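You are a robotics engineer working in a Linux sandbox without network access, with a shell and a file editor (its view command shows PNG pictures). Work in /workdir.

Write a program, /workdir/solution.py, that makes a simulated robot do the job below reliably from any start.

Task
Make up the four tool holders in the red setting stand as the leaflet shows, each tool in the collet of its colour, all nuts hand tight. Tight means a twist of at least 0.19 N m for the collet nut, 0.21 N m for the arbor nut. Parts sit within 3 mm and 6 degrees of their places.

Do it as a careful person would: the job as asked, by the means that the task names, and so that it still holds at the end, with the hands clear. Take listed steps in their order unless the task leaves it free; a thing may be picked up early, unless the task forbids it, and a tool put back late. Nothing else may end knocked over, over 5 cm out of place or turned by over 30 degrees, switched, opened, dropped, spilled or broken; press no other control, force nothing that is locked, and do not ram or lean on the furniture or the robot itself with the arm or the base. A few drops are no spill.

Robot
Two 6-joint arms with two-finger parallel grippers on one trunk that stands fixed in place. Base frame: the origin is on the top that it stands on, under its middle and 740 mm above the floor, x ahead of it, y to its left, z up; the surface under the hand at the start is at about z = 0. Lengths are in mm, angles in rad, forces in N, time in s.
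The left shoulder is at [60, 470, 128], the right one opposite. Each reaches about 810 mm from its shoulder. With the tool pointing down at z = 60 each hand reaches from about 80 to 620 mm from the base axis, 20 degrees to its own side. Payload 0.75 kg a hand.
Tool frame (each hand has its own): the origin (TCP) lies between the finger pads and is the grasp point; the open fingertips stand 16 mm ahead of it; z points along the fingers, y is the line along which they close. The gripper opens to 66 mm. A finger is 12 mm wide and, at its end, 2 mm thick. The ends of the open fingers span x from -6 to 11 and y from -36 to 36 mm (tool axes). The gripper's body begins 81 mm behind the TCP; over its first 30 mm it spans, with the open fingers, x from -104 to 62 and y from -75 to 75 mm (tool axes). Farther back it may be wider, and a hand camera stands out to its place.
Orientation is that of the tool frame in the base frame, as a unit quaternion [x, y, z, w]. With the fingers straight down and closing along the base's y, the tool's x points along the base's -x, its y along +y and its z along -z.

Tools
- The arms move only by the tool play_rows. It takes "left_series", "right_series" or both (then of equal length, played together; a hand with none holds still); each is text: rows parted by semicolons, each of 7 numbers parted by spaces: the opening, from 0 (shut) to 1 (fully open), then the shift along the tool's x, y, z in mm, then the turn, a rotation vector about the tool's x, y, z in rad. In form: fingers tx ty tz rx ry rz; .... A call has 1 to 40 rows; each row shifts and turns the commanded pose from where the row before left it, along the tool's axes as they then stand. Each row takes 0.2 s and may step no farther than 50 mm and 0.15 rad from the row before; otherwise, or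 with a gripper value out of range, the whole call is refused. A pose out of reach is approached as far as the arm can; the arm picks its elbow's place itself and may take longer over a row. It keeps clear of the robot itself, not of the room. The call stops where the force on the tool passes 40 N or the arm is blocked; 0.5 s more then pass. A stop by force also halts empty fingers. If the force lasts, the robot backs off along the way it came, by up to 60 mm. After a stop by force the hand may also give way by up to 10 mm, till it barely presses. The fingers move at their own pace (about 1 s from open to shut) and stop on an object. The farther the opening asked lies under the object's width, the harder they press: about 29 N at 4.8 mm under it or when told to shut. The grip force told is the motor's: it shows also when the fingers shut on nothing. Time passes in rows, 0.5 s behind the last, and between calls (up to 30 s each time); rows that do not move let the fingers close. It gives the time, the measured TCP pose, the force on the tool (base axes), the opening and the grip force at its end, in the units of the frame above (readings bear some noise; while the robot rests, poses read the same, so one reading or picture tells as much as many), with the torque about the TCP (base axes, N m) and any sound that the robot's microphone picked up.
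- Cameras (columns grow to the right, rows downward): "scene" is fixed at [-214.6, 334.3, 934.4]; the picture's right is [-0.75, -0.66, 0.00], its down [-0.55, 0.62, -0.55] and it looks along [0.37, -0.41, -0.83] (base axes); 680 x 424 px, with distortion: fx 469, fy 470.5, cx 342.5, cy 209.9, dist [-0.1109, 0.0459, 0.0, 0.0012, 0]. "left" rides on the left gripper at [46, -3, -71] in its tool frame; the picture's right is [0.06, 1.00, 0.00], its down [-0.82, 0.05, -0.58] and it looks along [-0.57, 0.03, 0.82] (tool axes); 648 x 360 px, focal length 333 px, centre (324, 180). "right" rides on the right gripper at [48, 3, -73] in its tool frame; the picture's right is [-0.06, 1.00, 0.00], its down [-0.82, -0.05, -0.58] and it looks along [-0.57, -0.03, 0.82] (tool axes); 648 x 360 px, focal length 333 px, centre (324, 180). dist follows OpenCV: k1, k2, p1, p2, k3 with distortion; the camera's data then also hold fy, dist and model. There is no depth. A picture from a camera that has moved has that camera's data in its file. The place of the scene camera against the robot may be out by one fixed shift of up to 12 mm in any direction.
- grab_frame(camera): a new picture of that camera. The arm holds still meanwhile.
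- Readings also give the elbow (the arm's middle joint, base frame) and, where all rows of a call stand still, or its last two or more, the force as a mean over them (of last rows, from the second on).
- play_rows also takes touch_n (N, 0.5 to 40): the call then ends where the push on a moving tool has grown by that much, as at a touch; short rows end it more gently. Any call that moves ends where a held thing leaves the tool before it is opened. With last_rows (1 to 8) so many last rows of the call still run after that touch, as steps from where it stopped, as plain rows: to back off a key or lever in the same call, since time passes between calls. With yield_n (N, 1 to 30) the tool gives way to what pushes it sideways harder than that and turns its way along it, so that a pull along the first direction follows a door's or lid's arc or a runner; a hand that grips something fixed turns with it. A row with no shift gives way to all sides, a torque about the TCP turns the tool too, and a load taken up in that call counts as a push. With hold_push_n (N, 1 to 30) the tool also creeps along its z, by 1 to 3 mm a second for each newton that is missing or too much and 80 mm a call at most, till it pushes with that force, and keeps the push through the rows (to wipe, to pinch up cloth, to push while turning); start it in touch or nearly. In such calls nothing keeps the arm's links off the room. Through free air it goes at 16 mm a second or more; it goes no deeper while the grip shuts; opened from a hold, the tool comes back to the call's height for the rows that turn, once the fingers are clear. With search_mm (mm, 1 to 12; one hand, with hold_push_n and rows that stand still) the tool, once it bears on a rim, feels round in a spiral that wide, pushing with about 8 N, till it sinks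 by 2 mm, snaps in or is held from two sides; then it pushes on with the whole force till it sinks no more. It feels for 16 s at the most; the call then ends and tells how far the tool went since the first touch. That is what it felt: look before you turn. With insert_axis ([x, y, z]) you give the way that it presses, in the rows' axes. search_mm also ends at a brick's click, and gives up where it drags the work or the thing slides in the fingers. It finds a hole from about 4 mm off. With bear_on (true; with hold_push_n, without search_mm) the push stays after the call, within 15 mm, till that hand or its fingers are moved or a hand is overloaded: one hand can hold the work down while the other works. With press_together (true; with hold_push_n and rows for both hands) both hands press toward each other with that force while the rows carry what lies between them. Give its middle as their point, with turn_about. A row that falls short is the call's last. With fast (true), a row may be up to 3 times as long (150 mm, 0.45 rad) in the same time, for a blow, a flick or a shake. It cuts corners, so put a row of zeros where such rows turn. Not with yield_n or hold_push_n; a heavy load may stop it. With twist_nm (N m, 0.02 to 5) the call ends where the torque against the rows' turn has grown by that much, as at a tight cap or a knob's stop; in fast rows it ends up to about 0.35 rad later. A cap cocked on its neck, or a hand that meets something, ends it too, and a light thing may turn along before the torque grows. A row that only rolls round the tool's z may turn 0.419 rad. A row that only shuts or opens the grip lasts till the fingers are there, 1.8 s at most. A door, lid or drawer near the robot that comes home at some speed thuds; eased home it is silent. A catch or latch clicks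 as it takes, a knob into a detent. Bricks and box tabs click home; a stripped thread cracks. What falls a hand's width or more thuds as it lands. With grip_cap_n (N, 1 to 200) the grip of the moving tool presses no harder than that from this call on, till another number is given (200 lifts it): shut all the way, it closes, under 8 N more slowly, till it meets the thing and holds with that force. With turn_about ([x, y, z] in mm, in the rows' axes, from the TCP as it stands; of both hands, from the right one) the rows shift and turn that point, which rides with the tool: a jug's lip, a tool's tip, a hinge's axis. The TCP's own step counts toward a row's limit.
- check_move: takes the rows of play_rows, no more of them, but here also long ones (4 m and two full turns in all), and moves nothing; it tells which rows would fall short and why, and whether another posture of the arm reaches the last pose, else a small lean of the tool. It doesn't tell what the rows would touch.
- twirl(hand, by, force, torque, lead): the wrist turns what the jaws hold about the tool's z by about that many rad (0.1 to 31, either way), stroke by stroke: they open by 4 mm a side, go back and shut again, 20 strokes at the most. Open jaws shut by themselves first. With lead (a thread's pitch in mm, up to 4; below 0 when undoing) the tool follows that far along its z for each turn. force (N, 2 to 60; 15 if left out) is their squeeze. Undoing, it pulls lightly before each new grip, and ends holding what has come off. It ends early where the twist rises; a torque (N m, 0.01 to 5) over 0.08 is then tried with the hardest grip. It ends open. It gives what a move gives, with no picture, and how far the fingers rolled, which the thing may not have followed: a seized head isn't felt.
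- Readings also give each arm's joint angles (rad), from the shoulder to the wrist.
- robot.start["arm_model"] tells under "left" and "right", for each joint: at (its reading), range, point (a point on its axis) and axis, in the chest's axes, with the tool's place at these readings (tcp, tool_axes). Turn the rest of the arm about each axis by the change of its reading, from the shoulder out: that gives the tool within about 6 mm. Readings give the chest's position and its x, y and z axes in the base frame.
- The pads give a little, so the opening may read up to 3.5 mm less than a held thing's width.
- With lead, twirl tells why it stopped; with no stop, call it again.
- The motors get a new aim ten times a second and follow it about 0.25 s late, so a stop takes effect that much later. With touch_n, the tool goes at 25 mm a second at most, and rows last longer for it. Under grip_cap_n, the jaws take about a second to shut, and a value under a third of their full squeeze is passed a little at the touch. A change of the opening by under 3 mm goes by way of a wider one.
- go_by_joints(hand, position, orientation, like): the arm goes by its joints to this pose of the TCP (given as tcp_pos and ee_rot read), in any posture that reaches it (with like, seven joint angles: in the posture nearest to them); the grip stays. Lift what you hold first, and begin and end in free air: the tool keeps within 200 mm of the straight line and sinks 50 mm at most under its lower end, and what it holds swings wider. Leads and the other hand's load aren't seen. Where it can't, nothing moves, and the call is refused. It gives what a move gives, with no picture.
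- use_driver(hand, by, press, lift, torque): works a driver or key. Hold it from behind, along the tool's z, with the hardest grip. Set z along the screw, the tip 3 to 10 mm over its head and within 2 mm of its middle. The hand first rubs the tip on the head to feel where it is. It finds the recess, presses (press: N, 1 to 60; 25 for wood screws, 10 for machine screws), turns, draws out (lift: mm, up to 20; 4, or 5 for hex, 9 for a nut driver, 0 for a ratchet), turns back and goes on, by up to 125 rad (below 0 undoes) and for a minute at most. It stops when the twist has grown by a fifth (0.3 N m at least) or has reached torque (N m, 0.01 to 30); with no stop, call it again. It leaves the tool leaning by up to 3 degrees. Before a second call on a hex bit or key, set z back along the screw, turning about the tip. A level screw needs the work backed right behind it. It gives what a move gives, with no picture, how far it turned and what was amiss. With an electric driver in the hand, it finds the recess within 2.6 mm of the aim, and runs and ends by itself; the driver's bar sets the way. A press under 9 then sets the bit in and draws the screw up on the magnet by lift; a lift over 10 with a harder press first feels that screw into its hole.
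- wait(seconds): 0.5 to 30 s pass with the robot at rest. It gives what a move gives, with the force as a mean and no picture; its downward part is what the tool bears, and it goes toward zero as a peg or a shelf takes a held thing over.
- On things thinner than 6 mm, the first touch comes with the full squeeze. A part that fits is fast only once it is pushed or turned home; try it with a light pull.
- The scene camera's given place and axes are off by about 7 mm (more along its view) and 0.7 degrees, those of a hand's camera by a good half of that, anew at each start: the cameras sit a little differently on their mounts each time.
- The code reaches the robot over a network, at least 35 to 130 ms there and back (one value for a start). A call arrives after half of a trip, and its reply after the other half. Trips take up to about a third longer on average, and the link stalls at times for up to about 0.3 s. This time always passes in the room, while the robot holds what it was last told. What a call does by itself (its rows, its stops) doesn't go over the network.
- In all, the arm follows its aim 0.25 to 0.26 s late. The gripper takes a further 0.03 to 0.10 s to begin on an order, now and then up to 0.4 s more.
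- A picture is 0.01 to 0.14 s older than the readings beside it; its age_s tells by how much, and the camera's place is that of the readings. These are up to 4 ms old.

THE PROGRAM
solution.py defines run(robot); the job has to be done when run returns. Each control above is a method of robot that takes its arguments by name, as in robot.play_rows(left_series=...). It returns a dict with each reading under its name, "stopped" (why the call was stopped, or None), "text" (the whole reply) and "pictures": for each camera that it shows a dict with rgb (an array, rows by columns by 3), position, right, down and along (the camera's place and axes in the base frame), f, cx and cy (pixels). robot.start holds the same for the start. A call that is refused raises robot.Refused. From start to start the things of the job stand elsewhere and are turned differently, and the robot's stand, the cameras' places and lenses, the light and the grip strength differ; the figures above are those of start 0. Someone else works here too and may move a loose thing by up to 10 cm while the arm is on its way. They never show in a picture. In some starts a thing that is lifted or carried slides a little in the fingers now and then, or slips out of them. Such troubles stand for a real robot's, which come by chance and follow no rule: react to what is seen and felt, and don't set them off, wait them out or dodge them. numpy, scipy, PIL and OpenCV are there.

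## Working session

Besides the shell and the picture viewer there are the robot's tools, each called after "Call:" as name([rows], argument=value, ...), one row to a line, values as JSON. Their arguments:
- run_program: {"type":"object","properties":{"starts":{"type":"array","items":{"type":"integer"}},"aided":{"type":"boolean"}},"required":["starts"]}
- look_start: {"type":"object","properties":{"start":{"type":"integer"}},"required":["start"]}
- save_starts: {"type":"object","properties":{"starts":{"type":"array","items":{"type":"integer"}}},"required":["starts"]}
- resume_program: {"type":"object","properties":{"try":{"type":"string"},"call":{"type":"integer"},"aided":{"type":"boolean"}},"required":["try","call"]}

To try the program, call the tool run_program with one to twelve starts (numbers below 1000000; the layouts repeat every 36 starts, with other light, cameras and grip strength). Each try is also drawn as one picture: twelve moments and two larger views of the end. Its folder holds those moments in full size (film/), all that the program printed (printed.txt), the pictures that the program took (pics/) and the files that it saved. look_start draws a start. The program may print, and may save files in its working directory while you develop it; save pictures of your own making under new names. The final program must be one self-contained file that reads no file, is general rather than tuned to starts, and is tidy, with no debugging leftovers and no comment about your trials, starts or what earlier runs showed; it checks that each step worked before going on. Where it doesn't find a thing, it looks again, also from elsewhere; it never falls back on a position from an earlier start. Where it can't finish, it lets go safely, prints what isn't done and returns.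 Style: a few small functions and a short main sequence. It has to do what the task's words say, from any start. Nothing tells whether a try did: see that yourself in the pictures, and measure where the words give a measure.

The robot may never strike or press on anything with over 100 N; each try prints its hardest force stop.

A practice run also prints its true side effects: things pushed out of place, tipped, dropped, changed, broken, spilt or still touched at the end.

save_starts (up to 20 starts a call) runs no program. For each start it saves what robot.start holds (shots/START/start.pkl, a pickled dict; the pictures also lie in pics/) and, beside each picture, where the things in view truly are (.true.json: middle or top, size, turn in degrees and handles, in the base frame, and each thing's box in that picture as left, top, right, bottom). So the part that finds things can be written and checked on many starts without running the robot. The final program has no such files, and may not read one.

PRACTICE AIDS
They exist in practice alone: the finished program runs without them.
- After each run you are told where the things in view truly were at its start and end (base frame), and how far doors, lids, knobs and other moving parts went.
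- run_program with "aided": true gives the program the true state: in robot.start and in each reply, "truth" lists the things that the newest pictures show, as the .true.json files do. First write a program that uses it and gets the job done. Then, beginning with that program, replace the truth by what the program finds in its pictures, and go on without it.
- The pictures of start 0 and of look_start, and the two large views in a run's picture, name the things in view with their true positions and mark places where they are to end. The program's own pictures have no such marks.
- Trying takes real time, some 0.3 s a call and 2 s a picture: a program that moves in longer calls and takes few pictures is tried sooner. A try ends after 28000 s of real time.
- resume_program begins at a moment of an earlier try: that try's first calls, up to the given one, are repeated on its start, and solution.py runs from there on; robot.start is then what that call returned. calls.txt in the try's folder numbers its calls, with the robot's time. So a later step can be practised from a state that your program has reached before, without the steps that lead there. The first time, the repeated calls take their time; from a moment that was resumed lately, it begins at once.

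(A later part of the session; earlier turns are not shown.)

```bash
cd /workdir; cat src/h_*.py src/i_*.py
```

```text
# ---------------------------------------------------------------- finding the parts

# Slopes at which parts are sought, for small parts and for holders: as laid out, as fallen, and in any way.
LAID_OUT, FALLEN, ANY_WAY = ([90], [0]), ([90, 0, -90], [0, 14, -14]), (span(-90, 90, 30), span(-90, 90, 15))
# Pixels within which edges are sought, step by step.
FAR_WINDOWS, NEAR_WINDOWS, FINE_WINDOWS = (5, 3.5, 2.5, 2), (10, 7, 5, 3, 2), (4, 3, 2, 2)


def rough_match(view, image, kind, points, axes):
    """How well a view's image of grain and mark fits parts with their marks at the points and with these axes."""
    toward = unit(view.eye - points)
    aspect = np.round(np.arccos(np.clip((toward * axes).sum(1), -1, 1)) / np.pi * (len(kind.signs) - 1)).astype(int)
    side = unit(np.cross(axes, toward))
    frames = (np.stack([np.cross(side, axes), side, axes], 1) @ view.pose[:3, :3]).astype(np.float32)
    origins = ((points - view.eye) @ view.pose[:3, :3])[:, None].astype(np.float32)
    seen = np.concatenate([kind.edge_points[aspect], kind.face_points[aspect]], 1) @ frames + origins
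    flat = seen[..., :2] / np.maximum(seen[..., 2:], 5)
    values = sample(image, flat * view.arm.lens.focal + view.arm.lens.centre.astype(np.float32))
    tangents = kind.tangents[aspect] @ frames
    count = tangents.shape[1]
    u, v = np.moveaxis(tangents[..., :2] - flat[:, :count] * tangents[..., 2:], -1, 0)
    edges = (((v * v - u * u) * values[:, :count, 0] - 2 * u * v * values[:, :count, 1]) / (u * u + v * v + 0.01)).mean(1)
    return edges + 0.4 * (values[:, count:, 2] * kind.signs[aspect]).sum(1)


def attitudes(kind, slopes):
    """Ways in which a part may rest: the axes for each slope (degrees), with the height of the mark over the support."""
    lowest = 0 if kind.name in EITHER_WAY_UP else -30 if kind.name in CUTTERS else -90
    for slope in np.radians([slope for slope in slopes[kind.name in HOLDERS] if slope >= lowest]):
        headings = circle(int(44.5 * np.cos(slope)) + 1)
        axes = np.c_[np.cos(slope) * np.cos(headings), np.cos(slope) * np.sin(headings), np.sin(slope) + 0 * headings]
        yield axes, np.max((kind.solid.start - [0, kind.mark_height]) @ [np.cos(slope), -np.sin(slope)])


def view_worth(view, heights, points):
    """How good a view is for each point: near, from above and unhidden."""
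    offset = view.eye - points
    worth = np.minimum(offset[:, Z] / length(offset), 0.85) ** 2 / np.maximum(length(offset), 150) * (offset[:, Z] > 0.4 * length(offset))
    worth *= view.shows(view.project(points[:, None] + 14 * grid([-1, 1], [-1, 1], [0]))).all(1)
    worth[worth > 0] *= ~heights.hides(view.eye, points[worth > 0] + 12 * UP)
    return worth


def likely_points(cell, views, marks, height, spreading, near):
    """Points at a height over the table or the board near which the views show a mark; near a point also over the stand."""
    points = []
    for support in (0, BOARD_TOP) if near is None else (0, POT.bottom, BOARD_TOP, POT.top):
        mark, weight = consensus(views, marks, height + support)
        likely = cv2.dilate(mark * (weight > 0.01), np.ones((2 * int(spreading / PLAN_CELL) + 1,) * 2)) > 0.3
        likely[1::2], likely[:, 1::2] = False, False
        level = plan_points(likely, height + support)
        points.append(level[cell.on_board(level) == (support > 0)] if near is None else level[length((level - near)[:, :2]) < 50])
    return np.vstack(points)


def scored(views, images, kind, heights, points, axes):
    """For each point of a kind's mark a row: how well the best of the axes fits, the point and that axis."""
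    points = points[(heights.top(points) < points[:, Z]) & (np.abs(points[:, :2] - TABLE_MIDDLE) < TABLE_REACH).all(1)]
    worth = np.array([view_worth(view, heights, points) for view in views])
    worth *= worth >= np.sort(worth, axis=0)[-min(4, len(views))]
    scores = np.zeros((len(points), len(axes)))
    for view, image, own in zip(views, images, worth / (worth.sum(0) + 1e-3)):
        shown = np.flatnonzero(own)
        for part in np.array_split(shown, len(shown) * len(axes) // 4000 + 1) if len(shown) else []:
            score = rough_match(view, image, kind, np.repeat(points[part], len(axes), 0), np.tile(axes, (len(part), 1)))
            scores[part] += own[part, None] * score.reshape(len(part), -1)
    return np.c_[scores.max(1), points, axes[scores.argmax(1)]]


def guesses(cell, views, kind, heights, slopes, near):
    """Yields poses that may be those of a kind's parts, the likeliest first."""
    images, options = [np.dstack([view.grain, view.softened(view.mask(kind.mark))]) for view in views], []
    for axes, height in attitudes(kind, slopes):
        spreading = 0.7 * kind.solid.radius * (abs(axes[0, Z]) > 0.6)
        points = likely_points(cell, views, [image[..., 2] for image in images], height, spreading, near)
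        options.append(scored(views, images, kind, heights, points, axes))
    for berth in cell.berths(kind.name):
        points = berth + grid(span(-6, 6, 2), span(-6, 6, 2), [kind.mark_height])
        options.append(scored(views, images, kind, heights, points, UP[None]))
    options = np.vstack(options)
    while np.any(options[:, 0] > 0.1):
        _, point, axis = np.split(options[options[:, 0].argmax()], [1, 4])
        yield pointing(point, axis) @ shift(-kind.mark_height * UP)
        options = options[(length(options[:, 1:4] - point) > 15) | (options[:, 4:] @ axis < 0.9)]


def colour_fit(views, thing, others):
    """How well the views show the thing's materials where they should be (0 to 1)."""
    fits, materials = [np.zeros(0)], [np.zeros(0)]
    for view in views:
        pixels = view.project(thing.skin()[::len(thing.solid.skin) // 700 + 1])
        pixels = pixels[view.shows(pixels)]
        _, which, _, material = first_hits([thing] + others, view.eye, view.rays(pixels))
        telling = (which == 0) & (material > NAMES.index("steel"))
        if telling.any():
            fits.append(likeness(view.hsv(sample(view.rgb, pixels[telling][None]))[0], material[telling]))
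            materials.append(material[telling])
    fits, materials = np.concatenate(fits), np.concatenate(materials)
    share = 85 if thing.name in CUTTERS else 45
    return min([np.percentile(fits[materials == material], share) for material in np.unique(materials)], default=0.5)


def agreement(views, thing, others, motions=np.eye(4)[None]):
    """How well the grain of the views follows the thing's edges (up to 1), after each of some small motions."""
    votes = [np.zeros((len(motions), 1))]
    for view in views:
        points, across, _ = (found[::2] for found in visible_edges(view, [thing], others))
        if len(points):
            (u, v), grain = unit(across).T, sample(view.grain, view.project(carried(motions, points)))
            votes.append((u * u - v * v) * grain[..., 0] + 2 * u * v * grain[..., 1])
    return np.hstack(votes).mean(1)


def nudged(views, thing, others):
    """A lying thing, shifted and turned a little so that its outline, not the gleams on it, will be fitted."""
    steps = grid(span(-9, 9, 1.5), span(-9, 9, 1.5), [0], span(-0.125, 0.125, 0.025))
    motions = shift(thing.centre + steps[:, :3]) @ spin(Z, steps[:, 3]) @ shift(-thing.centre)
    return thing.at(motions[np.argmax(agreement(views, thing, others, motions) - 0.003 * length(steps * [1, 1, 1, 50]))] @ thing.pose)


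def fitted(views, thing, others, doubt, windows):
    """The thing moved onto its edges, and how well it then matches the views (0 to 1)."""
    if abs(thing.axis[Z]) < 0.95:
        thing, windows = nudged(views, thing, others), FINE_WINDOWS
    middle = thing.pose @ shift(thing.solid.middle * UP)
    pose, _, share = fit_edges(views, [thing], others, middle, doubt, windows)
    thing = thing.at(pose @ shift(-thing.solid.middle * UP))
    dbg("   fit", thing.name, "share %.2f colour %.2f grain %.2f" % (share, colour_fit(views, thing, others), agreement(views, thing, others)[0])) if share > 0.3 else 0
    return thing, share * min(1.0, colour_fit(views, thing, others) / 0.7) * np.clip(agreement(views, thing, others)[0] / 0.27, 0, 1)


def resting_doubt(thing):
    """How far off a first guess at a resting thing may be."""
    if abs(thing.axis[Z]) > 0.995:
        return doubt_of(0.05 if thing.name in CUTTERS else 0.01, [4, 4, 1])
    return doubt_of([0.1, 0.1, 0.01], [3, 4, 4])


def best_views(views, heights, thing, count=3):
    worth = np.array([view_worth(view, heights, thing.centre[None])[0] for view in views])
    return [views[k] for k in np.argsort(-worth)[:count] if worth[k] > 0]


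def candidates(cell, views, kind, slopes, near=None):
    """What may be parts of a kind in the views, apart from the known things: pairs of thing and match."""
    heights, taken, found = cell.heights(), cell.around(), []
    for pose in guesses(cell, views, kind, heights, slopes, near):
        thing = Thing(kind.name, kind.solid, pose)
        if not overlap(thing, taken):
            found.append(fitted(best_views(views, heights, thing), thing, taken, resting_doubt(thing), FAR_WINDOWS))
            taken += [found[-1][0]] if found[-1][1] > 0.5 and near is None else []
        if len(found) > (9 if kind.name in HOLDERS or near is not None else kind.count + 2):
            break
    return sorted(found, key=lambda entry: -entry[1])


def recognise(cell, views, names, slopes, near=None):
    """Adds the missing parts of these kinds that the views show to the known things."""
    found = [entry for name in names if cell.missing(name) for entry in candidates(cell, views, KINDS[name], slopes, near)]
    for thing, match in sorted(found, key=lambda entry: -entry[1]):
        if match > 0.33 and cell.missing(thing.name) and not overlap(thing, cell.around()):
            cell.things.append(thing)
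            dbg("found", thing.name, "%.2f" % match, thing.centre, thing.axis)


def survey(cell, views):
    """Looks over the table and notes the fixtures and the parts on it."""
    heights = cell.heights()
    worth = (heights.top(TABLE_POINTS) < TABLE_POINTS[:, Z]).astype(float)
    for view in views:
        view.update()
        worth[well_seen(view.arm, (view.reading + view.arm.offsets)[None], TABLE_POINTS)[0] & ~heights.hides(view.eye, TABLE_POINTS)] *= 0.15
    for arm in cell.arms[::-1]:
        views += sweep(cell, arm, TABLE_POINTS, worth, 14)
    note_fixtures(cell, views)
    recognise(cell, views, KINDS, LAID_OUT)


def note_fixtures(cell, views):
    leaflet, cell.board, rack = find_leaflet(views), find_board(views), find_rack(views)
    if leaflet is None or cell.board is None:
        raise Trouble("the leaflet or the board is not to be seen")
    cell.slabs = [leaflet, slab(cell.board, -BOARD_SIZE / 2, BOARD_SIZE / 2, BOARD_TOP), slab(cell.stand, (-54, -180), (39, 180), POT.bottom)]
    cell.sockets = [Thing("socket", socket(6), cell.board @ shift(point)) for point in TOOL_HOLES]
    if rack is not None:
        cell.slabs.append(slab(rack, (-81, -81), (81, 81), RACK_POT.bottom))
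        cell.rack_pots = [Thing("rack", RACK_POT, rack @ shift(point * RACK_PITCH)) for point in grid([-0.5, 0.5], [-0.5, 0.5], [0])]
    cell.surveyed = True


def forget_gone(cell, views):
    """Forgets the loose parts that near views should show but do not. Cutters show too faintly for that."""
    for thing in cell.loose(set(KINDS) - set(CUTTERS)):
        near = [view for view in views if length(view.eye - thing.centre) < 330]
        near = best_views(near, cell.heights([thing]), thing) if near else []
        if near and fitted(near, thing, cell.around([thing]), resting_doubt(thing), NEAR_WINDOWS)[1] < 0.1:
            dbg("gone", thing.name, thing.centre)
            cell.forget(thing, thing.centre)


def follow_up(cell, views, name, least, tried):
    """Takes a closer look at what resembles a missing part in the views, unless it was tried before."""
    forget_gone(cell, views[-3:])
    for thing, match in candidates(cell, views, KINDS[name], FALLEN)[:4]:
        if cell.missing(name) and match >= least and all(length((thing.mark - point)[:2]) > 30 for point in tried):
            dbg("follow up", name, "%.2f" % match, thing.mark)
            tried.append(thing.mark)
            with suppress(Trouble):
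                close = [look_at(cell, cell.arms, thing, 0.8)]
                close.append(look_at(cell, cell.arms, thing, 1.0, close))
                forget_gone(cell, close)
                recognise(cell, close, HOLDERS if name in HOLDERS else [name], ANY_WAY, thing.mark)


def search(cell, name, earlier):
    """Seeks the missing parts of a kind: by earlier views, around the place where one was last, then all over the table."""
    tried, last = [], cell.last_seen.get(name, place(cell.stand if name in HOLDERS + COLLETS else cell.board))
    if earlier:
        follow_up(cell, earlier, name, 0.1, tried)
    for radius in (130, 280, 1500):
        points, views = TABLE_POINTS[length((TABLE_POINTS - last)[:, :2]) < radius], []
        worth = (cell.heights().top(points) < points[:, Z] + 30).astype(float)
        for arm in sorted(cell.arms, key=lambda arm: length(place(arm.base) - last)):
            for view in sweep(cell, arm, points, worth, 0.08 * len(points) ** 0.7, 400) if cell.missing(name) else ():
                views.append(view)
                follow_up(cell, [view], name, 0.25, tried)
                if not cell.missing(name):
                    return
        if views and cell.missing(name):
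            follow_up(cell, views, name, 0.05, tried)


def seek_missing(cell, needed=None, earlier=()):
    """Searches once for each kind of part that is missing, and up to three times for the one that is needed now."""
    for name in list(KINDS) * 2:
        while cell.missing(name) and cell.searches[name] < (3 if name == needed and not cell.loose([name]) else 1):
            cell.searches[name] += 1
            dbg("SEARCH", name)
            search(cell, name, earlier)


# ---------------------------------------------------------------- planning a move

class Grip:
    """A way to hold a part: at a height of its axis, with the tool tilted from that axis and drawn back by some depth."""

    def __init__(self, height, width, tilt, depth, cost):
        self.height, self.width, self.tilt, self.cost = height, width, tilt, cost
        self.in_hand = shift([1.2, 0, depth]) @ spin(Y, np.pi + tilt) @ shift(-height * UP)


def grips(height, width, tilts, depths=(0,), cost=0.0):
    """Grips with the tool tilted either way; those with the camera beneath the hand see less and cost more."""
    return [Grip(height, width, np.radians(side * tilt), depth, cost + min(tilt, 90) / 30 + depth / 4 + 3 * (30 < side * tilt < 90))
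            for tilt in tilts for side in ((1, -1) if tilt else (1,)) for depth in depths]


SLIGHT, STEEP, ACROSS = (0, 12, 24), (40, 50, 60, 70, 80, 90), (60, 75, 90, 105, 120, 135)
SLANT, OVER = (35, 45, 55), (125, 135, 145)   # these set a fallen part upright, a quarter turn at a time
HOLDER_GRIPS = (grips(10, 45, STEEP, (0, 8)) + grips(10, 45, (105, 120, 135), (0, 8))
                + grips(-16, 28, ACROSS, (0, 8), 4) + grips(-34, 23, ACROSS, (0, 8), 8))
COLLET_GRIPS = (grips(31, 25, SLIGHT + (36, 48)) + grips(26, 25, (45, 60, 75, 90), (8,), 2)
                + grips(26, 25, (35, 45), (11,), 3) + grips(16, 23, (105,) + OVER, (11,), 4))


def cutter_grips(height, width):
    """Grips on a standing cutter, and those with the very fingertips for one that lies."""
    return (grips(height, width, SLIGHT + (36, 48, 60)) + grips(62, width, (75, 90), (17.5 - width / 2,))
            + grips(62, width, (60, 105), (20 - width / 2,), 2))


GRIPS = {
    "chuck": grips(44, 32, SLIGHT) + HOLDER_GRIPS + grips(36, 32, ACROSS, (0, 8), 4),
    "arbor": grips(31.5, 35, SLIGHT, (11,), -2.5) + HOLDER_GRIPS + grips(48, 16, ACROSS, (0, 8), 8),
    **dict.fromkeys(COLLETS, COLLET_GRIPS),
    "drill": cutter_grips(74, 8), "reamer": cutter_grips(76, 10), "end mill": cutter_grips(68, 12),
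    "collet nut": grips(20, 42, SLIGHT) + grips(14, 42, SLANT, (8,), 4) + grips(8, 42, OVER, (8,), 4),
    "spacer": grips(19, 30, SLIGHT) + grips(11, 30, SLANT, (10,), 4),
    "brush": grips(19, 55, SLIGHT) + grips(10, 55, SLANT, (11,), 4),
    "washer": grips(18.5, 36, SLIGHT) + grips(7.5, 36, SLANT, (14,), 4),
    "arbor nut": grips(20, 30, SLIGHT) + grips(10, 30, SLANT, (11,), 4),
}


class Place:
    """A pose at which a part is taken or let go, with what it goes into or onto there and the room around."""

    def __init__(self, cell, thing, pose, least_rise):
        there = thing.at(pose)
        self.pose, self.name, self.foot = pose, thing.name, there.foot
        self.column = cell.column(place(pose), [thing]) if pose[Z, Z] > 0.95 else []
        self.mouth = max([other.top() - there.underside() for other in self.column], default=0.0)
        self.rise = max(least_rise, self.mouth + 12 + KEY_HEIGHT * (thing.name in HOLDERS))
        self.heights = cell.heights([thing, *self.column], floor=1 + cell.support(there.centre))


class Stance:
    """How an arm stands to take or give a part: the tool there and above, the opening, and a cost for the risk."""

    def __init__(self, arm, grip, tool, hover, opening, cost):
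        self.arm, self.grip, self.tool, self.hover, self.opening, self.cost = arm, grip, tool, hover, opening, cost

    def move_by(self, motion):
        self.tool, self.hover = motion @ self.tool, motion @ self.hover

    def raised(self, height):
        """The tool on its way down from above, when it is still so high."""
        share = min(1.0, height / (self.hover[Z, 3] - self.tool[Z, 3]))
        return self.tool @ from_twist(share * to_twist(inverse(self.tool) @ self.hover))


def hovers(arm, tools, where, margin):
    """Tool poses above the given ones and their joints. Where the arm's reach ends, they lean a little about the part's foot."""
    poses = shift(where.rise * UP) @ tools
    joints = arm.solve(poses, margin)
    across = np.cross(unit((where.foot - place(arm.base)) * [1, 1, 0]), UP)
    for lean in (0.1, 0.2) if where.name not in CUTTERS else ():
        short = np.isnan(joints[:, 0])
        poses[short] = from_twist(np.r_[lean * across, where.foot + where.rise * UP]) @ shift(-where.foot) @ tools[short]
        joints[short] = arm.solve(poses[short], margin)
    return poses, joints


def stance(arm, grip, where, in_hand=None, prefer=lambda joints: 0.1 * np.abs(joints[:, 5])):
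    """The best way round a part's axis to hold it at a place, or None."""
    tools = where.pose @ spin(Z, circle(48)) @ inverse(grip.in_hand if in_hand is None else in_hand)
    margin = 0.1 if in_hand is None else 0.03
    joints = arm.solve(tools, margin)
    reached = ~np.isnan(joints[:, 0]) & (np.abs(tools[:, Z, Y]) < 0.45) & (tools[:, Z, Z] < 0.1)
    if not reached.any():
        return None
    tools, joints = tools[reached], joints[reached]
    above, above_joints = hovers(arm, tools, where, 0.7 * margin)
    cost = grip.cost + 6 * np.abs(tools[:, Z, Y]) + 0.3 * np.abs(joints[:, 3]) + prefer(joints) + 10 * length(above[:, :3, Z] - tools[:, :3, Z])
    cost += WEIGHTS.get(where.name, 0.5) * np.maximum(length((place(tools) - place(arm.base))[:, :2]) - 540, 0) / 90
    cost += arm.shunned(joints) + arm.shunned(np.nan_to_num(above_joints)) + np.interp(foot_gap(arm, tools), [-8, 0, 8, 20], [99, 8, 2, 0])
    cost += np.where(np.abs(above_joints - joints).max(1) < 0.8, 0, 99)
    cost += np.interp(where.heights.clearance(body_points(arm, joints)), [0, 2.5, 5, 10, 15, 25], [99, 9, 4, 1.5, 0.5, 0])
    openings = np.minimum(grip.width + np.array([16, 7]), OPEN)
    kept = [where.heights.clearance(carried(tools, finger_points(opening))) for opening in openings]
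    costs = cost + np.interp(kept, [-2.5, 0, 2.5, 5, 10], [99, 7, 3, 1, 0]) + [[0], [1.5]]
    wide, best = np.unravel_index(costs.argmin(), costs.shape)
    return Stance(arm, grip, tools[best], above[best], openings[wide], costs.min()) if costs.min() < 99 else None


def stances(where, ways):
    """The stances at a place for ways of holding, these being pairs of arm and grip."""
    return {way: found for way in ways if (found := stance(*way, where))}


def cheapest(first, second):
    """The cost and the way of holding that serve two places best."""
    return min([(first[way].cost + second[way].cost, way) for way in first if way in second], key=lambda entry: entry[0], default=(np.inf, None))


def table_spots(cell, thing, count):
    """Roomy spots on the table that lie well apart, those between the arms first."""
    spots = grid(span(120, 420, 10), span(-560, 560, 10), [0])
    heights = cell.heights([thing])
    room = cv2.distanceTransform((heights.layers[..., 0] < 1).astype(np.uint8), cv2.DIST_L2, 3)[heights.cells(spots)] * heights.CELL
    needed = 70 if thing.name in HOLDERS + CUTTERS else thing.solid.radius + 22
    farthest = np.max([length(spots - place(arm.base)) for arm in cell.arms], axis=0)
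    worth, chosen = np.where(room > 0.7 * needed, 6 * np.minimum(room, needed + 10) - farthest, -np.inf), []
    while len(chosen) < count and np.isfinite(worth.max()):
        chosen.append(spots[worth.argmax()])
        worth[length(spots - chosen[-1]) < needed] = -np.inf
    return chosen


def resting_poses(cell, thing):
    """Poses in which a part can wait for another grip or for the other arm."""
    spots = table_spots(cell, thing, 5)
    if thing.name in CUTTERS:
        holes = [other for other in cell.things if other.fitted and other.name in COLLETS] + cell.sockets
        poses = [hole.pose for hole in holes
                 if hole.solid.start[0, 0] > thing.solid.radius and not any(part.name in CUTTERS for part in cell.column(hole.centre))]
    elif thing.name in HOLDERS:
        poses = [pot.pose @ shift(LET_GO[thing.name] * UP) for pot in cell.pots if cell.column(pot.centre) == [pot]]
    else:
        poses = list(map(shift, spots))
    if thing.name in HOLDERS or thing.pose is not None and thing.axis[Z] < 0.7:
        for spot in spots[:4]:
            poses += list(shift(spot + thing.solid.radius * UP) @ spin(Z, circle(8)) @ spin(Y, np.pi / 2) @ shift(-thing.solid.middle * UP))
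    return poses


def plan_move(cell, thing, pot):
    """The next move of a part toward its pot: the cost of the whole way, the stance to take it, and where it goes."""
    ways = [(arm, grip) for arm in cell.arms for grip in GRIPS[thing.name]]
    goal = Place(cell, thing, pot.pose @ shift(LET_GO[thing.name] * UP), 25)
    takes = stances(Place(cell, thing, thing.pose, 55), ways)
    gives = stances(goal, [way for way in ways if fit_for_pot(thing, way[1])])
    cost, way = cheapest(takes, gives)
    best = cost, takes.get(way), goal
    if cost > 12 and takes:
        likely = [way for found in (takes, gives) for arm in cell.arms
                  for way in sorted([way for way in found if way[0] is arm], key=lambda way: found[way].cost)[:6]]
        for pose in resting_poses(cell, thing):
            rest = Place(cell, thing, pose, 45)
            if rest.column or rest.heights.clearance(thing.at(pose).skin()[None] + 2 * UP)[0] >= 10:
                there = stances(rest, dict.fromkeys(likely))
                cost, way = cheapest(takes, {way: there[way] for way in there if fit_for_pot(thing, way[1]) or not rest.column})
                cost += 3 + min(cheapest(there, gives)[0], 60 - 20 * pose[Z, Z])
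                best = min(best, (cost, takes.get(way), rest), key=lambda plan: plan[0])
    return best


def fit_for_pot(thing, grip):
    """Whether a grip leaves free the end of the part that goes in first."""
    return grip.height > 0 and (grip.tilt == 0 or thing.name not in NUTS)
```

```bash
cd /workdir; sed -n 1,270p src/j_*.py
```

```text
# ---------------------------------------------------------------- looking closely

def measured(cell, views, thing):
    """A thing as near views show it, and the match. On a pot it may stand higher or lower than was thought."""
    stacked = any(thing in cell.column(pot.centre) for pot in cell.pots)
    doubt = doubt_of(0.03, [1.5, 1.5, 4]) if stacked else resting_doubt(thing)
    starts = [thing.at(shift(lift * UP) @ thing.pose) for lift in ((0, -4, 4, 8) if stacked else (0,))]
    seen, match = max((fitted(views, start, cell.around([thing]), doubt, NEAR_WINDOWS) for start in starts), key=lambda entry: entry[1])
    in_socket = seen.name in CUTTERS and seen.axis[Z] > 0.95
    seen.pose = shift(max(0, cell.support(seen.centre) - 0.5 - seen.underside()) * (not in_socket) * UP) @ seen.pose
    dbg("look", thing.name, "pic", [view.n for view in views], "match %.2f" % match, seen.centre - thing.centre, "at", place(seen.pose), seen.axis)
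    return seen, match


def end_for_end(thing):
    """A thing turned about its mark, so that it points the other way."""
    return thing.at(thing.pose @ shift(2 * KINDS[thing.name].mark_height * UP) @ spin(X, np.pi))


def cutter_merit(view, cutter):
    """How clearly a view shows a lying cutter's shank, band and flutes in this order, wherever along its axis."""
    side, solid, turns = unit(np.cross(cutter.axis, view.eye - cutter.mark)), cutter.solid, span(-0.9, 0.9, 0.2)[:, None]
    heights, facing = span(-15, solid.top + 15, 0.5), np.sin(turns) * side + np.cos(turns) * np.cross(side, cutter.axis)
    strip = sample(view.rgb, view.project(place(cutter.pose) + heights[:, None, None] * cutter.axis + solid.radius * facing)).astype(float)
    steps = np.interp(span(-12, 12, 0.5)[:, None] + [0, *BAND, solid.top], heights[2:-2], length(strip[4:] - strip[:-4]).mean(1))
    fluted = likeness(view.hsv(strip), solid.material[-3]).mean(1) * (np.abs(heights - 47) < 40) * np.sign(heights - 47)
    return np.log(steps + 5).sum(1).max() + 20 * fluted.mean()


def inspect(cell, arms, thing):
    """Looks at a thing from close by and notes how it stands. One that is gone is sought anew."""
    views = []
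    while len(views) < 3:
        views.append(look_at(cell, arms, thing, 0.6 if thing.axis[Z] > 0.95 else 0.9, views))
        seen, match = measured(cell, views[-1:], thing)
        if match > 0.3:
            if thing.name in CUTTERS and abs(seen.axis[Z]) < 0.7:
                dbg("merit %.2f reversed %.2f" % (cutter_merit(views[-1], seen), cutter_merit(views[-1], end_for_end(seen))))
                seen = max(seen, end_for_end(seen), key=lambda option: cutter_merit(views[-1], option))
            thing.pose = seen.pose
            trn(thing)
            return views[-1]
    trn(thing)
    cell.forget(thing, thing.centre)
    seek_missing(cell, earlier=views)
    raise Trouble("the %s was not where it had been" % thing.name)


def tell_holders_apart(cell):
    """Looks at the holders from close by: which are real, which way round they lie and which is the arbor."""
    readings = []
    for thing in cell.loose(HOLDERS):
        try:
            view = look_at(cell, cell.arms, thing, 0.9)
        except Trouble:
            continue
        cell.things.remove(thing)
        fits = {name: max((measured(cell, [view], Thing(name, KINDS[name].solid, pose)) for pose in (thing.pose, end_for_end(thing).pose)),
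                          key=lambda entry: entry[1]) for name in HOLDERS}
        best, match = max(fits.values(), key=lambda entry: entry[1])
        if match > 0.3 and not overlap(best, cell.things):
            cell.things.append(best)
            readings.append((fits["arbor"][1] - fits["chuck"][1], best, fits))
    for rank, (lead, best, fits) in enumerate(sorted(readings, key=lambda entry: -entry[0])):
        cell.things.remove(best)
        name = "arbor" if rank == 0 and (lead > 0 or len(readings) == 4) else "chuck"
        cell.things.append(fits[name][0])
        dbg("holder", name, "lead %.2f" % lead, fits[name][0].centre)


def fit_load(view, arm, starts, doubt):
    """The motion of the held part, in the tool's frame, that fits a view best, and the share of its edges found."""
    fits = []
    for twist in starts:
        start = view.tool @ from_twist(twist)
        pose, _, share = fit_edges([view], [arm.held.at(start @ arm.in_hand)], [], start, doubt, NEAR_WINDOWS)
        fits.append((inverse(view.tool) @ pose, share - 0.03 * length(twist * [2, 1, 2, 0.1, 0.1, 0.1])))
    return max(fits, key=lambda entry: entry[1])


def look_at_load(arm):
    """Measures how the part sits in the hand, where it may have swung or slid. Returns the view."""
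    if not arm.holds():
        raise Trouble("the %s has slipped out" % arm.held.name)
    view, name, none = arm.look(), arm.held.name, [0]
    swings = span(-0.3, 0.3, 0.1) if name in HOLDERS else (0, -0.15, 0.15) if name in COLLETS else none
    doubt = doubt_of([0.01, 0.08 if len(swings) > 1 else 0.005, 0.01], [2, 0.5, 2])
    motion, share = fit_load(view, arm, grid(none, swings, none, none, none, none), doubt)
    if share < 0.42 and name not in CUTTERS:
        swings, slides = span(-1.2, 1.2, 0.12) if name in HOLDERS else span(-0.45, 0.45, 0.15), (-6, 0, 6)
        wider = fit_load(view, arm, grid(none, swings, none, slides, none, slides), doubt_of([0.05, 0.08, 0.05], [3, 0.5, 3]))
        dbg("wider %.2f -> %.2f" % (share, wider[1]))
        motion, share = wider if wider[1] > share + (0.05 if name in HOLDERS else 0.2) else (motion, share)
    dbg("load", name, "pic", view.n, "share %.2f gap %.1f" % (share, arm.gap), to_twist(motion) * [57, 57, 57, 1, 1, 1])
    if share > 0.25:
        arm.in_hand = motion @ arm.in_hand
    elif name in HOLDERS:
        raise Trouble("the %s does not show in the hand" % name)
    dbg("believed", arm.load.centre, "tilt %.1f" % np.degrees(np.arccos(arm.load.axis[Z])))
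    trn(arm.load)
    return view


def sighted(view, where, load):
    """The pose of a place as this view has it; that takes out what is left of the arm's errors."""
    pose, _, share = fit_edges([view], where.column, [load], where.pose, doubt_of(0.002, [2, 2, 1]), (10, 6, 3, 2))
    dbg("target share %.2f" % share, place(pose) - place(where.pose))
    return pose if share > 0.2 else where.pose


# ---------------------------------------------------------------- taking and giving

def close_to(arm):
    return lambda joints: 2 * length(joints - arm.joints)


def centred(in_hand):
    """A part's pose in the hand once the flat pads have closed on it."""
    axis = unit(in_hand[:3, Z] * [1, 0, 1])
    return shift(place(in_hand) * [1, 0, 1]) @ spin(Y, np.arctan2(axis[X], axis[Z]))


def approach(cell, thing, plan, earlier=()):
    """Brings the open fingers around a part, with a last look from above it. Returns the tool's pose there."""
    arm = plan.arm
    arm.opening = OPEN
    view = cell.look_from(arm, arm.solve(plan.hover))
    if thing.name not in CUTTERS and view.shows(view.project(thing.mark)) and measured(cell, [view], thing)[1] < 0.12:
        inspect(cell, [arm], thing)
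        raise Trouble("the %s does not show from above" % thing.name)
    seen = measured(cell, [*earlier, view], thing)[0]
    tool, thing.pose = seen.pose @ inverse(thing.pose) @ plan.tool, seen.pose
    arm.opening = plan.opening
    settle(arm, shift(min(30, thing.top() - thing.underside() + 5) * UP) @ tool, 2.0)
    if settle(arm, tool, 1.5, step=8) > 4:
        raise Trouble("the fingers do not get around the %s" % thing.name)
    return tool


def close_on(arm, thing, grip):
    arm.grip = grip
    arm.set_opening(0)
    dbg("gripped", thing.name, arm.side, "h %.0f tilt %.0f gap %.1f" % (grip.height, np.degrees(grip.tilt), arm.gap))
    if not arm.holds():
        raise Trouble("the fingers missed the %s" % thing.name)


def pick(cell, thing, plan, view):
    arm = plan.arm
    tool = approach(cell, thing, plan, [view] if view.arm is arm else [])
    close_on(arm, thing, plan.grip)
    arm.take(thing, centred(inverse(arm.tool) @ thing.pose))
    for hole in cell.column(thing.foot):
        if hole in cell.sockets and thing.name in CUTTERS:
            hole.solid, hole.pose[:2, 3] = socket(thing.solid.radius), arm.load.foot[:2]
    thing.pose = None
    glide(arm, tool @ inverse(plan.tool) @ plan.hover, 10)
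    look_at_load(arm)


def giving_stance(arm, where, prefer):
    plan = stance(arm, arm.grip, where, arm.in_hand, prefer)
    if plan is None:
        raise Trouble("the %s cannot be given as it is held" % arm.held.name)
    return plan


def carry(cell, arm, where):
    """Takes the held part over a place and sights on that. Returns the stance for giving it there."""
    wound_back = arm.held.name in NUTS and where.column
    plan = giving_stance(arm, where, lambda joints: 3 * np.abs(joints[:, 5] + 2.3) if wound_back else 0.1 * np.abs(joints[:, 5]))
    for _ in range(4):
        cell.move(arm, arm.solve(plan.hover), 0.6 if arm.held.name in HOLDERS else 0.9)
        before = arm.in_hand
        view = look_at_load(arm)
        plan = giving_stance(arm, where, close_to(arm))
        if before[:3, Z] @ arm.in_hand[:3, Z] > 0.998:
            break
    if where.column:
        plan.move_by(sighted(view, where, arm.load) @ inverse(where.pose))
    return plan


def slide_in(arm, plan, where):
    """Lowers the held part step by step. Where it is held up, it feels for its hole. Tells whether it got down."""
    def miss():
        return place(arm.load.pose) - place(plan.tool @ arm.in_hand)

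    for _ in range(10):
        level = miss()[Z] - 10 if miss()[Z] > 13 else 0
        limit = 8 if level == 0 and arm.held.name in COLLETS + CUTTERS else level + 4.5
        glide(arm, plan.raised(level), 5, free=False)
        dbg("slid to %.0f" % level, miss())
        if miss()[Z] > limit and where.column:
            arm.play([arm.row()] * 3, hold_push_n=6, search_mm=4, insert_axis=(-arm.in_hand[:3, Z]).tolist())
            dbg("felt in", miss())
        if miss()[Z] > limit or length(miss()[:2]) > 7:
            return False
        if level == 0:
            return True
    return False


def lower_holder(arm, plan, where, foot):
    """Lowers a holder's taper into a pot. A holder that meets the rim swings in the fingers, so that is checked on the way."""
    before = arm.in_hand
    if settle(arm, plan.raised(where.mouth - 15), 2.0, foot, 6) > 6:
        return False
    look_at_load(arm)
    plan.move_by(plan.tool @ before @ inverse(plan.tool @ arm.in_hand))
    return before[:3, Z] @ arm.in_hand[:3, Z] > np.cos(0.1) and settle(arm, plan.tool, 1.5, step=8) < 5


def lower(arm, plan, where):
    """Takes the held part from above its place down into it. Tells whether it got there."""
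    name, foot = arm.held.name, arm.held.at(arm.in_hand).foot
    if settle(arm, plan.raised(where.mouth + 4), 2.0 if name in HOLDERS else 0.9, foot) > 4:
        return False
    if name in HOLDERS and where.column:
        return lower_holder(arm, plan, where, foot)
    if name == "collet nut" and where.column:
        settle(arm, plan.raised(10), 0.9, foot, 10)
    return slide_in(arm, plan, where)


def let_go(arm, plan, where):
    thing = arm.held
    arm.release(plan.opening)
    arm.take(None, None)
    dbg("let go", place(arm.tool) - place(plan.tool))
    drop = LET_GO[thing.name] - SEATED[thing.name] - KEY_HEIGHT * (thing.name in HOLDERS)
    thing.pose = shift(-drop * bool(where.column) * UP) @ where.pose


def lift_to(arm, height, step=15.0, free=True):
    """Moves the tool straight up toward a height, as far as the arm reaches."""
    poses = shift(np.linspace(0, height - arm.tool[Z, 3], 20)[:, None] * UP) @ arm.tool
    glide(arm, poses[max(np.flatnonzero(~np.isnan(arm.solve(poses)[:, 0])), default=0)], step, free)


def deliver(cell, arm, where):
    """Puts the held part in a place. A nut is screwed on there."""
    for _ in range(3):
        plan = carry(cell, arm, where)
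        if lower(arm, plan, where):
            break
        dbg("not in", place(inverse(where.pose) @ arm.load.pose))
        trn(arm.load)
        lift_to(arm, plan.hover[Z, 3], 8, False)
    else:
        raise Trouble("the %s does not go in" % arm.held.name)
    dbg("put at", place(inverse(where.pose) @ arm.load.pose))
    trn(arm.load)
    if arm.held.name in NUTS and where.column:
        nut = arm.held
        nut.pose = plan.tool @ arm.in_hand
        arm.take(None, None)
        screw_on(arm, nut)
        lift_to(arm, plan.hover[Z, 3])
    else:
        let_go(arm, plan, where)
        glide(arm, plan.raised(25))
        arm.opening = OPEN
        glide(arm, plan.hover)


# ---------------------------------------------------------------- turning

NUT_PITCH, WRIST_END = 1.5, 2.8
# Twist read at the wrist (N m), with about 0.1 of its own friction: the aim, and the least that counts as tight.
```

```bash
cd /workdir; sed -n 271,520p src/j_*.py; cat dev/hooks.py dev/r9.py dev/r10.py
```

```text
TWIST_AIM, TWIST_LEAST = 0.45, 0.33


def regrip(arm, nut, way):
    """Winds the open hand back and closes it on a nut, with the wrist's axis on the nut's."""
    grip = GRIPS[nut.name][0]
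    arm.roll(-way * WRIST_END - arm.reading[5])
    heading = spin(Z, np.arctan2(arm.tool[Y, X], arm.tool[X, X]))
    if settle(arm, shift(place(nut.pose) + grip.height * UP) @ heading @ spin(X, np.pi)) > 4:
        raise Trouble("the fingers do not get around the %s" % nut.name)
    close_on(arm, nut, grip)


def stroke(arm, nut, way, twist):
    """Turns a nut on (way 1) or off (way -1) as far as the wrist goes, and lets go. Tells whether the twist stopped it."""
    if arm.opening > 0:
        regrip(arm, nut, way)
    glide(arm, shift(-(1 + 2.5 * way) * UP) @ arm.tool, free=False)
    before = arm.reading[5]
    stopped = arm.roll(way * WRIST_END - before, 0.2, twist_nm=twist)
    nut.wound = max(nut.wound + (arm.reading[5] - before) / (2 * np.pi), 0)
    dbg("stroke, wound %.2f" % nut.wound, stopped, place(arm.tool) - place(nut.pose), "gap", arm.gap)
    nut.pose[Z, 3] = max(LET_GO[nut.name] - NUT_PITCH * nut.wound, SEATED[nut.name])
    arm.release(arm.grip.width + 14)
    dbg("  released", place(arm.tool) - place(nut.pose))
    trn(nut)
    return stopped


def tighten(arm, nut):
    """Turns a nut on in small steps, which never run back, and lets go. Tells whether it bore enough twist."""
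    regrip(arm, nut, 1)
    twists = [0.0]
    while len(twists) < 16 and twists[-1] < TWIST_AIM:
        arm.roll(0.04, 0.025)
        twists.append(-arm.torque @ arm.told[:3, Z])
    dbg("tighten", np.array(twists), "gap", arm.gap)
    arm.release(arm.grip.width + 14)
    trn(nut)
    return max(twists) > TWIST_LEAST


def screw_on(arm, nut):
    for _ in range(14):
        if stroke(arm, nut, 1, 0.25) and tighten(arm, nut):
            nut.turned = True
            return
    raise Trouble("the %s does not get tight" % nut.name)


def screw_off(arm, nut):
    """Turns a nut back till it lies loose on the end of its thread."""
    for _ in range(int(nut.wound * np.pi / WRIST_END) + 2):
        stroke(arm, nut, -1, 2.0)
    nut.wound = 0.0


def turn_onto_keys(arm, holder):
    """Turns a holder in its pot, bearing down lightly, till the pot's keys drop into its slots."""
    close_on(arm, holder, GRIPS[holder.name][0])
    roll = arm.row(np.array([0, 0, -0.14 * np.sign(arm.joints[5]), 0, 0, 0]))
    arm.play([arm.row()] * 3 + [roll] * 25, twist_nm=0.25, hold_push_n=4)
    arm.release(OPEN)
    dbg("keyed, released", place(arm.tool) - place(holder.pose))
    holder.pose, holder.turned = shift((SEATED[holder.name] - place(holder.pose)[Z]) * UP) @ holder.pose, True


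def turn(cell, thing, action):
    """Brings the handier arm's fingers around an upright part, with the wrist wound up, and lets it turn the part."""
    where = Place(cell, thing, thing.pose, 45)
    plans = [stance(arm, GRIPS[thing.name][0], where, prefer=lambda joints: 20 * (np.abs(joints[:, 5]) < 0.9)) for arm in cell.arms]
    if not any(plans):
        raise Trouble("no arm can turn the %s" % thing.name)
    plan = min(filter(None, plans), key=lambda plan: plan.cost + effort(plan.arm, plan.arm.solve(plan.hover)))
    approach(cell, thing, plan)
    action(plan.arm, thing)
    lift_to(plan.arm, plan.hover[Z, 3])


# ---------------------------------------------------------------- the job

def rise(arm, height):
    try:
        glide(arm, arm.tool_at(raised(arm, arm.joints, height)), 10, free=False)
    except Trouble:
        arm.play([arm.row(np.r_[0, 0, 0, 10 * arm.tool[Z, :3]])] * 3)
        arm.forget_command()


def set_down(cell, arm):
    """Puts the held part wherever it can wait."""
    places = [Place(cell, arm.held, pose, 45) for pose in resting_poses(cell, arm.held)]
    options = [(plan.cost, where) for where in places if (plan := stance(arm, arm.grip, where, arm.in_hand))]
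    if not options:
        raise Trouble("there is no place for the %s" % arm.held.name)
    deliver(cell, arm, min(options, key=lambda option: option[0])[1])


def lay_down(cell, arm):
    """Lowers the held part onto a free spot of the table, however it hangs in the fingers."""
    spots = np.array(table_spots(cell, arm.held, 6)).reshape(-1, 1, 1, 3)
    tools = (shift(spots + 150 * UP) @ spin(Z, circle(12))[:, None] @ spin(Y, np.pi + np.array([0, -0.6, -1.1]))).reshape(-1, 4, 4)
    joints = arm.solve(tools, 0.1)
    cost = 5 * np.maximum((tools @ arm.in_hand)[:, Z, Z] * (arm.held.name in HOLDERS + CUTTERS), 0) + effort(arm, joints) / 3
    cost += 0 * arm.solve(shift(-130 * UP) @ tools)[:, 0] + 10 * (arm_clearance(arm, cell.heights(), np.nan_to_num(joints), OPEN) < 25)
    if np.isfinite(cost).any():
        cell.move(arm, joints[np.nanargmin(cost)], 0.6)
    descend(arm)


def recover(cell, arm):
    """Frees a hand after a mishap and lifts it clear."""
    arm.play([arm.row()] * 2)
    for way_down in (set_down, lay_down):
        if arm.held is not None and arm.holds():
            try:
                rise(arm, 50)
                way_down(cell, arm)
            except Trouble as trouble:
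                dbg("TROUBLE in recover", trouble)
                print("Putting down:", trouble)
    if arm.held is not None:
        cell.forget(arm.held, arm.load.centre)
    arm.release(max(arm.opening, arm.gap + 12))
    arm.take(None, None)
    rise(arm, 50)


def best_move(cell, name, pot):
    """The loose part of a kind that gets to a pot most easily, with the plan for its next move."""
    plans = [(plan_move(cell, thing, pot), thing) for thing in cell.loose([name])]
    return min(plans, key=lambda entry: entry[0][0], default=((np.inf, None, None), None))


def move_on(cell, name, pot):
    """Moves a part into its pot, or to a place from which it can get there."""
    seek_missing(cell, name)
    (_, take, _), thing = best_move(cell, name, pot)
    if thing is None:
        raise Trouble("the %s is not to be found" % name)
    view = inspect(cell, cell.arms if take is None else [take.arm], thing)
    cost, take, where = plan_move(cell, thing, pot)
    if take is None:
        raise Trouble("there is no way to take the %s" % name)
    dbg("PLAN", name, "cost %.1f take %.1f" % (cost, take.cost), "from", thing.centre, "to", place(where.pose), where.pose[:3, Z])
    if thing.wound:
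        return turn(cell, thing, screw_off)
    thing.turned = False
    pick(cell, thing, take, view)
    deliver(cell, take.arm, where)


def seated(cell, thing, pot):
    """Turns a part home where that is needed, and checks by a look that it sits in its place."""
    if thing.name in HOLDERS + NUTS and not thing.turned:
        turn(cell, thing, turn_onto_keys if thing.name in HOLDERS else screw_on)
    inspect(cell, cell.arms, thing)
    seat = pot.pose @ shift(SEATED[thing.name] * UP)
    dbg("SEAT", thing.name, place(thing.pose) - place(seat), "tilt %.1f" % np.degrees(np.arccos(thing.axis[Z])))
    jammed = thing.name in NUTS and NUT_PITCH * thing.wound < LET_GO[thing.name] - SEATED[thing.name] - 3.5
    if length(place(thing.pose) - place(seat)) < 4 and thing.axis[Z] > np.cos(0.1) and not jammed:
        thing.pose, thing.fitted = seat, True
    return thing.fitted


def free_hands(cell):
    for arm in cell.arms:
        if not cell.parked(arm) or arm.held is not None:
            recover(cell, arm)


def persist(cell, tries, step, *arguments):
    """Repeats a step till it reports success. After a mishap the hands are freed first."""
    for _ in range(tries):
        try:
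            if step(cell, *arguments):
                return True
        except Trouble as trouble:
            dbg("TROUBLE", trouble)
            print("Starting over:", trouble)
            free_hands(cell)
    return False


def prepare(cell):
    """Calibrates the arms and finds the fixtures and the parts."""
    cell.things = []
    views = [view for arm in cell.arms for view in calibrate(cell, arm)]
    survey(cell, views)
    checkpoint(cell, "survey")
    tell_holders_apart(cell)
    seek_missing(cell, earlier=views)
    return True


def advance(cell, name, pot):
    """Takes a part of a kind one move nearer to its place on a pot. Tells whether one sits there now."""
    if any(seated(cell, thing, pot) for thing in cell.column(pot.centre) if thing.name == name):
        return True
    move_on(cell, name, pot)
    return False


def hardship(cell, name, number):
    """How awkward it is to take the next part for a pot; below some level all are alike."""
    take = best_move(cell, name, cell.pots[number])[0][1]
    return np.inf if take is None else max(take.cost, 8)


def assemble(cell, to_do):
    """Fits the parts in the leaflet's order, as far as it can. Of the holders, those that lie free go first."""
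    while to_do:
        holders = [job for job in to_do if job[0] in HOLDERS]
        name, number = min(holders, key=lambda job: hardship(cell, *job)) if len(holders) > 1 else to_do[0]
        if not persist(cell, 14, advance, name, cell.pots[number]):
            return
        to_do.remove((name, number))
        dbg("DONE", name, number)


def withdraw(cell):
    for arm in cell.arms:
        cell.park(arm)
    return True


# Each part with the number of its pot, T4 being the first.
LEAFLET = [("arbor", 3), ("chuck", 2), ("chuck", 1), ("chuck", 0),
           ("yellow collet", 0), ("blue collet", 1), ("green collet", 2),
           ("drill", 0), ("reamer", 1), ("end mill", 2),
           ("collet nut", 0), ("collet nut", 1), ("collet nut", 2),
           ("spacer", 3), ("brush", 3), ("washer", 3), ("arbor nut", 3)]


def run(robot):
    cell, to_do = Cell(robot), list(LEAFLET)
    if persist(cell, 3, prepare):
        assemble(cell, to_do)
    persist(cell, 3, withdraw)
    if to_do:
        print("Not done:", ", ".join(f"{name} at T{number + 4}" for name, number in to_do))
    else:
        print("All four holders are made up.")
# ---- development hooks
import pickle as _pk, time as _time, os as _os
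np.set_printoptions(suppress=True, linewidth=200, precision=2)
_LOG=open('log.txt','w'); _T=[0.0]; _N=[0]; _CALLS=[0]; _TRUTH=[None]; _MOV=[]
_CK=[0]; _HL=open('held.txt','w'); _ARMS=[]
_init=Arm.__init__
def init(s,*a): _init(s,*a); _ARMS.append(s)
Arm.__init__=init
def dbg(*a):
    print('[%6.1f c%d p%d]'%(_T[0],_CALLS[0],_N[0]),*a,file=_LOG,flush=True)
class Spy:
    def __init__(s,robot): s._r=robot; s.start=robot.start; s.Refused=robot.Refused; _TRUTH[0]=robot.start.get('truth')
    def __getattr__(s,name):
        f=getattr(s._r,name)
        def call(**kw):
            r=f(**kw); _CALLS[0]+=1; _T[0]=r.get('t',_T[0])
            if r.get('truth'): _TRUTH[0]=r['truth']
            if name=='check_move':
                if "every row is in reach" not in r["text"] and _CK[0]!=int(_T[0]): _CK[0]=int(_T[0]); dbg("  CHECK",r['text'][:300].replace('\n',' '))
                return r
            for arm in _ARMS:
                if arm.held is not None and name!='grab_frame' and _TRUTH[0]:
                    q=np.delete(r[arm.side+'_joint angles'],2)*[-arm.sign,1,1,-arm.sign,1,-arm.sign]; b=arm.held.at(arm.tool_at(q+arm.offsets)@arm.in_hand)
                    T=[t for t in _TRUTH[0] if tname(t)==b.name]; t=min(T,key=lambda t:length(t['centre']-b.centre)) if T else None
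                    print('[%6.1f c%d]'%(_T[0],_CALLS[0]),name,b.name,b.centre.round(1),'%.1f'%np.degrees(np.arccos(b.axis[2])),'true',t and (t['centre'],t['tilt']),'gap',r[arm.side+'_finger_gap'],'F',r[arm.side+'_wrist_force'],file=_HL,flush=True)
            if name not in ('grab_frame','go_by_joints') and (name!='play_rows' or 'hold_push_n' in kw or r['stopped'] or 'out of reach' in r['text']):
                side=kw.get('hand') or ('left' if 'left_series' in kw else 'right')
                dbg('  CALL',name,[k for k in kw if 'series' not in k],'stopped',r['stopped'],'|',short(r,side))
            elif name=='play_rows' and ('ound' in r['text'] or 'heard' in r['text']): dbg('  SOUND',short(r,'left' if 'left_series' in kw else 'right'))
            return r
        return call
def short(r,side):
    keep=[l for l in r['text'].split('\n') if not l.startswith(('left_','right_','chest','t:','stops so','stopped')) and 'joints allow' not in l]
    return ' '.join(keep)[:420]+' F%s T%s gap %s'%(r.get(side+'_wrist_force'),r.get(side+'_ft_torque'),r.get(side+'_finger_gap'))
_look=Arm.look
def look(s):
    v=_look(s); v.n=_N[0]; _N[0]+=1
    _os.makedirs('v',exist_ok=True); cv2.imwrite('v/%03d.png'%v.n,v.rgb[...,::-1])
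    _pk.dump(dict(side=s.side,reading=v.reading,gap=v.gap,errors=s.errors,built_mount=s.built_mount,shoulder=s.built_shoulder,grey=s.lens.grey,truth=_TRUTH[0],t=_T[0],call=_CALLS[0],
                  held=None if s.held is None else (s.held.name,s.in_hand)),open('v/%03d.pkl'%v.n,'wb'))
    return v
Arm.look=look
_follow=Arm.follow
def follow(s,path,free=True,**kw):
    q0=s.reading; r=_follow(s,path,free,**kw)
    _MOV.append((s.side,q0,np.array(path)-s.offsets,s.command.copy(),s.reading,s.bias.copy(),free,None if s.held is None else (s.held.name,s.held.at(s.in_hand).centre))); return r
Arm.follow=follow
_fit=fit_edges
def save(name,obj): _pk.dump(obj,open(name+'.pkl','wb'))
class _P(_pk.Pickler):
    def persistent_id(s,o):
        if isinstance(o,type) and globals().get(o.__name__) is o: return ('g',o.__name__)
        if isinstance(o,Spy): return ('r',)
        if isinstance(o,Solid):
            own=[k for k in KINDS if KINDS[k].solid is o]
            named=[k for k,v in globals().items() if v is o]
            return ('s',own[0]) if own else ('g',named[0]) if named else None
def checkpoint(cell,name):
    save('cal',([a.errors for a in cell.arms],cell.stand,[(s[0].side,)+s[1:] for s in cell.sightings],[a.lens.grey for a in cell.arms])); dbg([n for n in KINDS if cell.missing(n)])
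    try: _P(open('ck_%s.pkl'%name,'wb')).dump((cell,_CALLS[0],_N[0],_T[0])); dbg('CHECKPOINT',name,'call',_CALLS[0])
    except Exception as e: dbg('no checkpoint',repr(e))
def restore(robot,path):
    class U(_pk.Unpickler):
        def persistent_load(s,p): return globals()[p[1]] if p[0]=='g' else robot if p[0]=='r' else KINDS[p[1]].solid
    cell,_CALLS[0],_N[0],_T[0]=U(open(path,'rb')).load(); return cell
def tr(*names):
    for t in _TRUTH[0] or []:
        if any(n in t['name'] for n in names): dbg('   TRUE',t['name'],t['centre'],'yaw',t['yaw'],'tilt',t['tilt'],t.get('foot_top_z'))

def guarded(f):
    def run(robot):
        import traceback
        try: f(Spy(robot))
        except Exception as e:
            dbg(traceback.format_exc()); print('EXC',repr(e)[:100])
        save('mov',_MOV); dbg('END cpu %.0f rss %d'%(_time.process_time(),__import__('resource').getrusage(0).ru_maxrss//1024))
    return run
def trn(thing):
    T=[t for t in _TRUTH[0] or [] if tname(t)==thing.name]
    if T:
        t=min(T,key=lambda t:length(np.array(t['centre'])-thing.centre)); dbg('   TRUE',t['name'],t['centre'],'yaw',t['yaw'],'tilt',t['tilt'],t.get('foot_top_z'))

def tname(t): return {'collet chuck':'chuck','brush arbor':'arbor','spacer sleeve':'spacer','deburring brush':'brush','brush washer':'washer'}.get(t['name'],t['name'])
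run=guarded(run)
_START=int(_os.getcwd().split('start')[-1]) if 'start' in _os.getcwd() else 0
_DROPS={20:['reamer'],21:['end mill'],22:['collet nut'],23:['spacer'],24:['brush'],26:['washer'],27:['arbor nut'],28:['blue collet'],30:['collet nut','reamer'],31:['green collet','arbor nut']}.get(_START,[])
_rng=np.random.default_rng(_START)
_f2=Arm.follow
def follow2(s,path,free=True,**kw):
    if s.held is not None and s.held.name in _DROPS and len(path)>7 and free and length(np.diff(place(s.tool_at(np.array(path)[[0,-1]])),axis=0))[0]>100:
        _DROPS.remove(s.held.name); k=max(1,int(len(path)*_rng.uniform(0.05,0.9))); _f2(s,path[:k])
        dbg('INJECTED DROP',s.held.name,s.load.centre); s.set_opening(s.gap+14); s.set_opening(0); return False
    return _f2(s,path,free,**kw)
Arm.follow=follow2
run=guarded(run)
```

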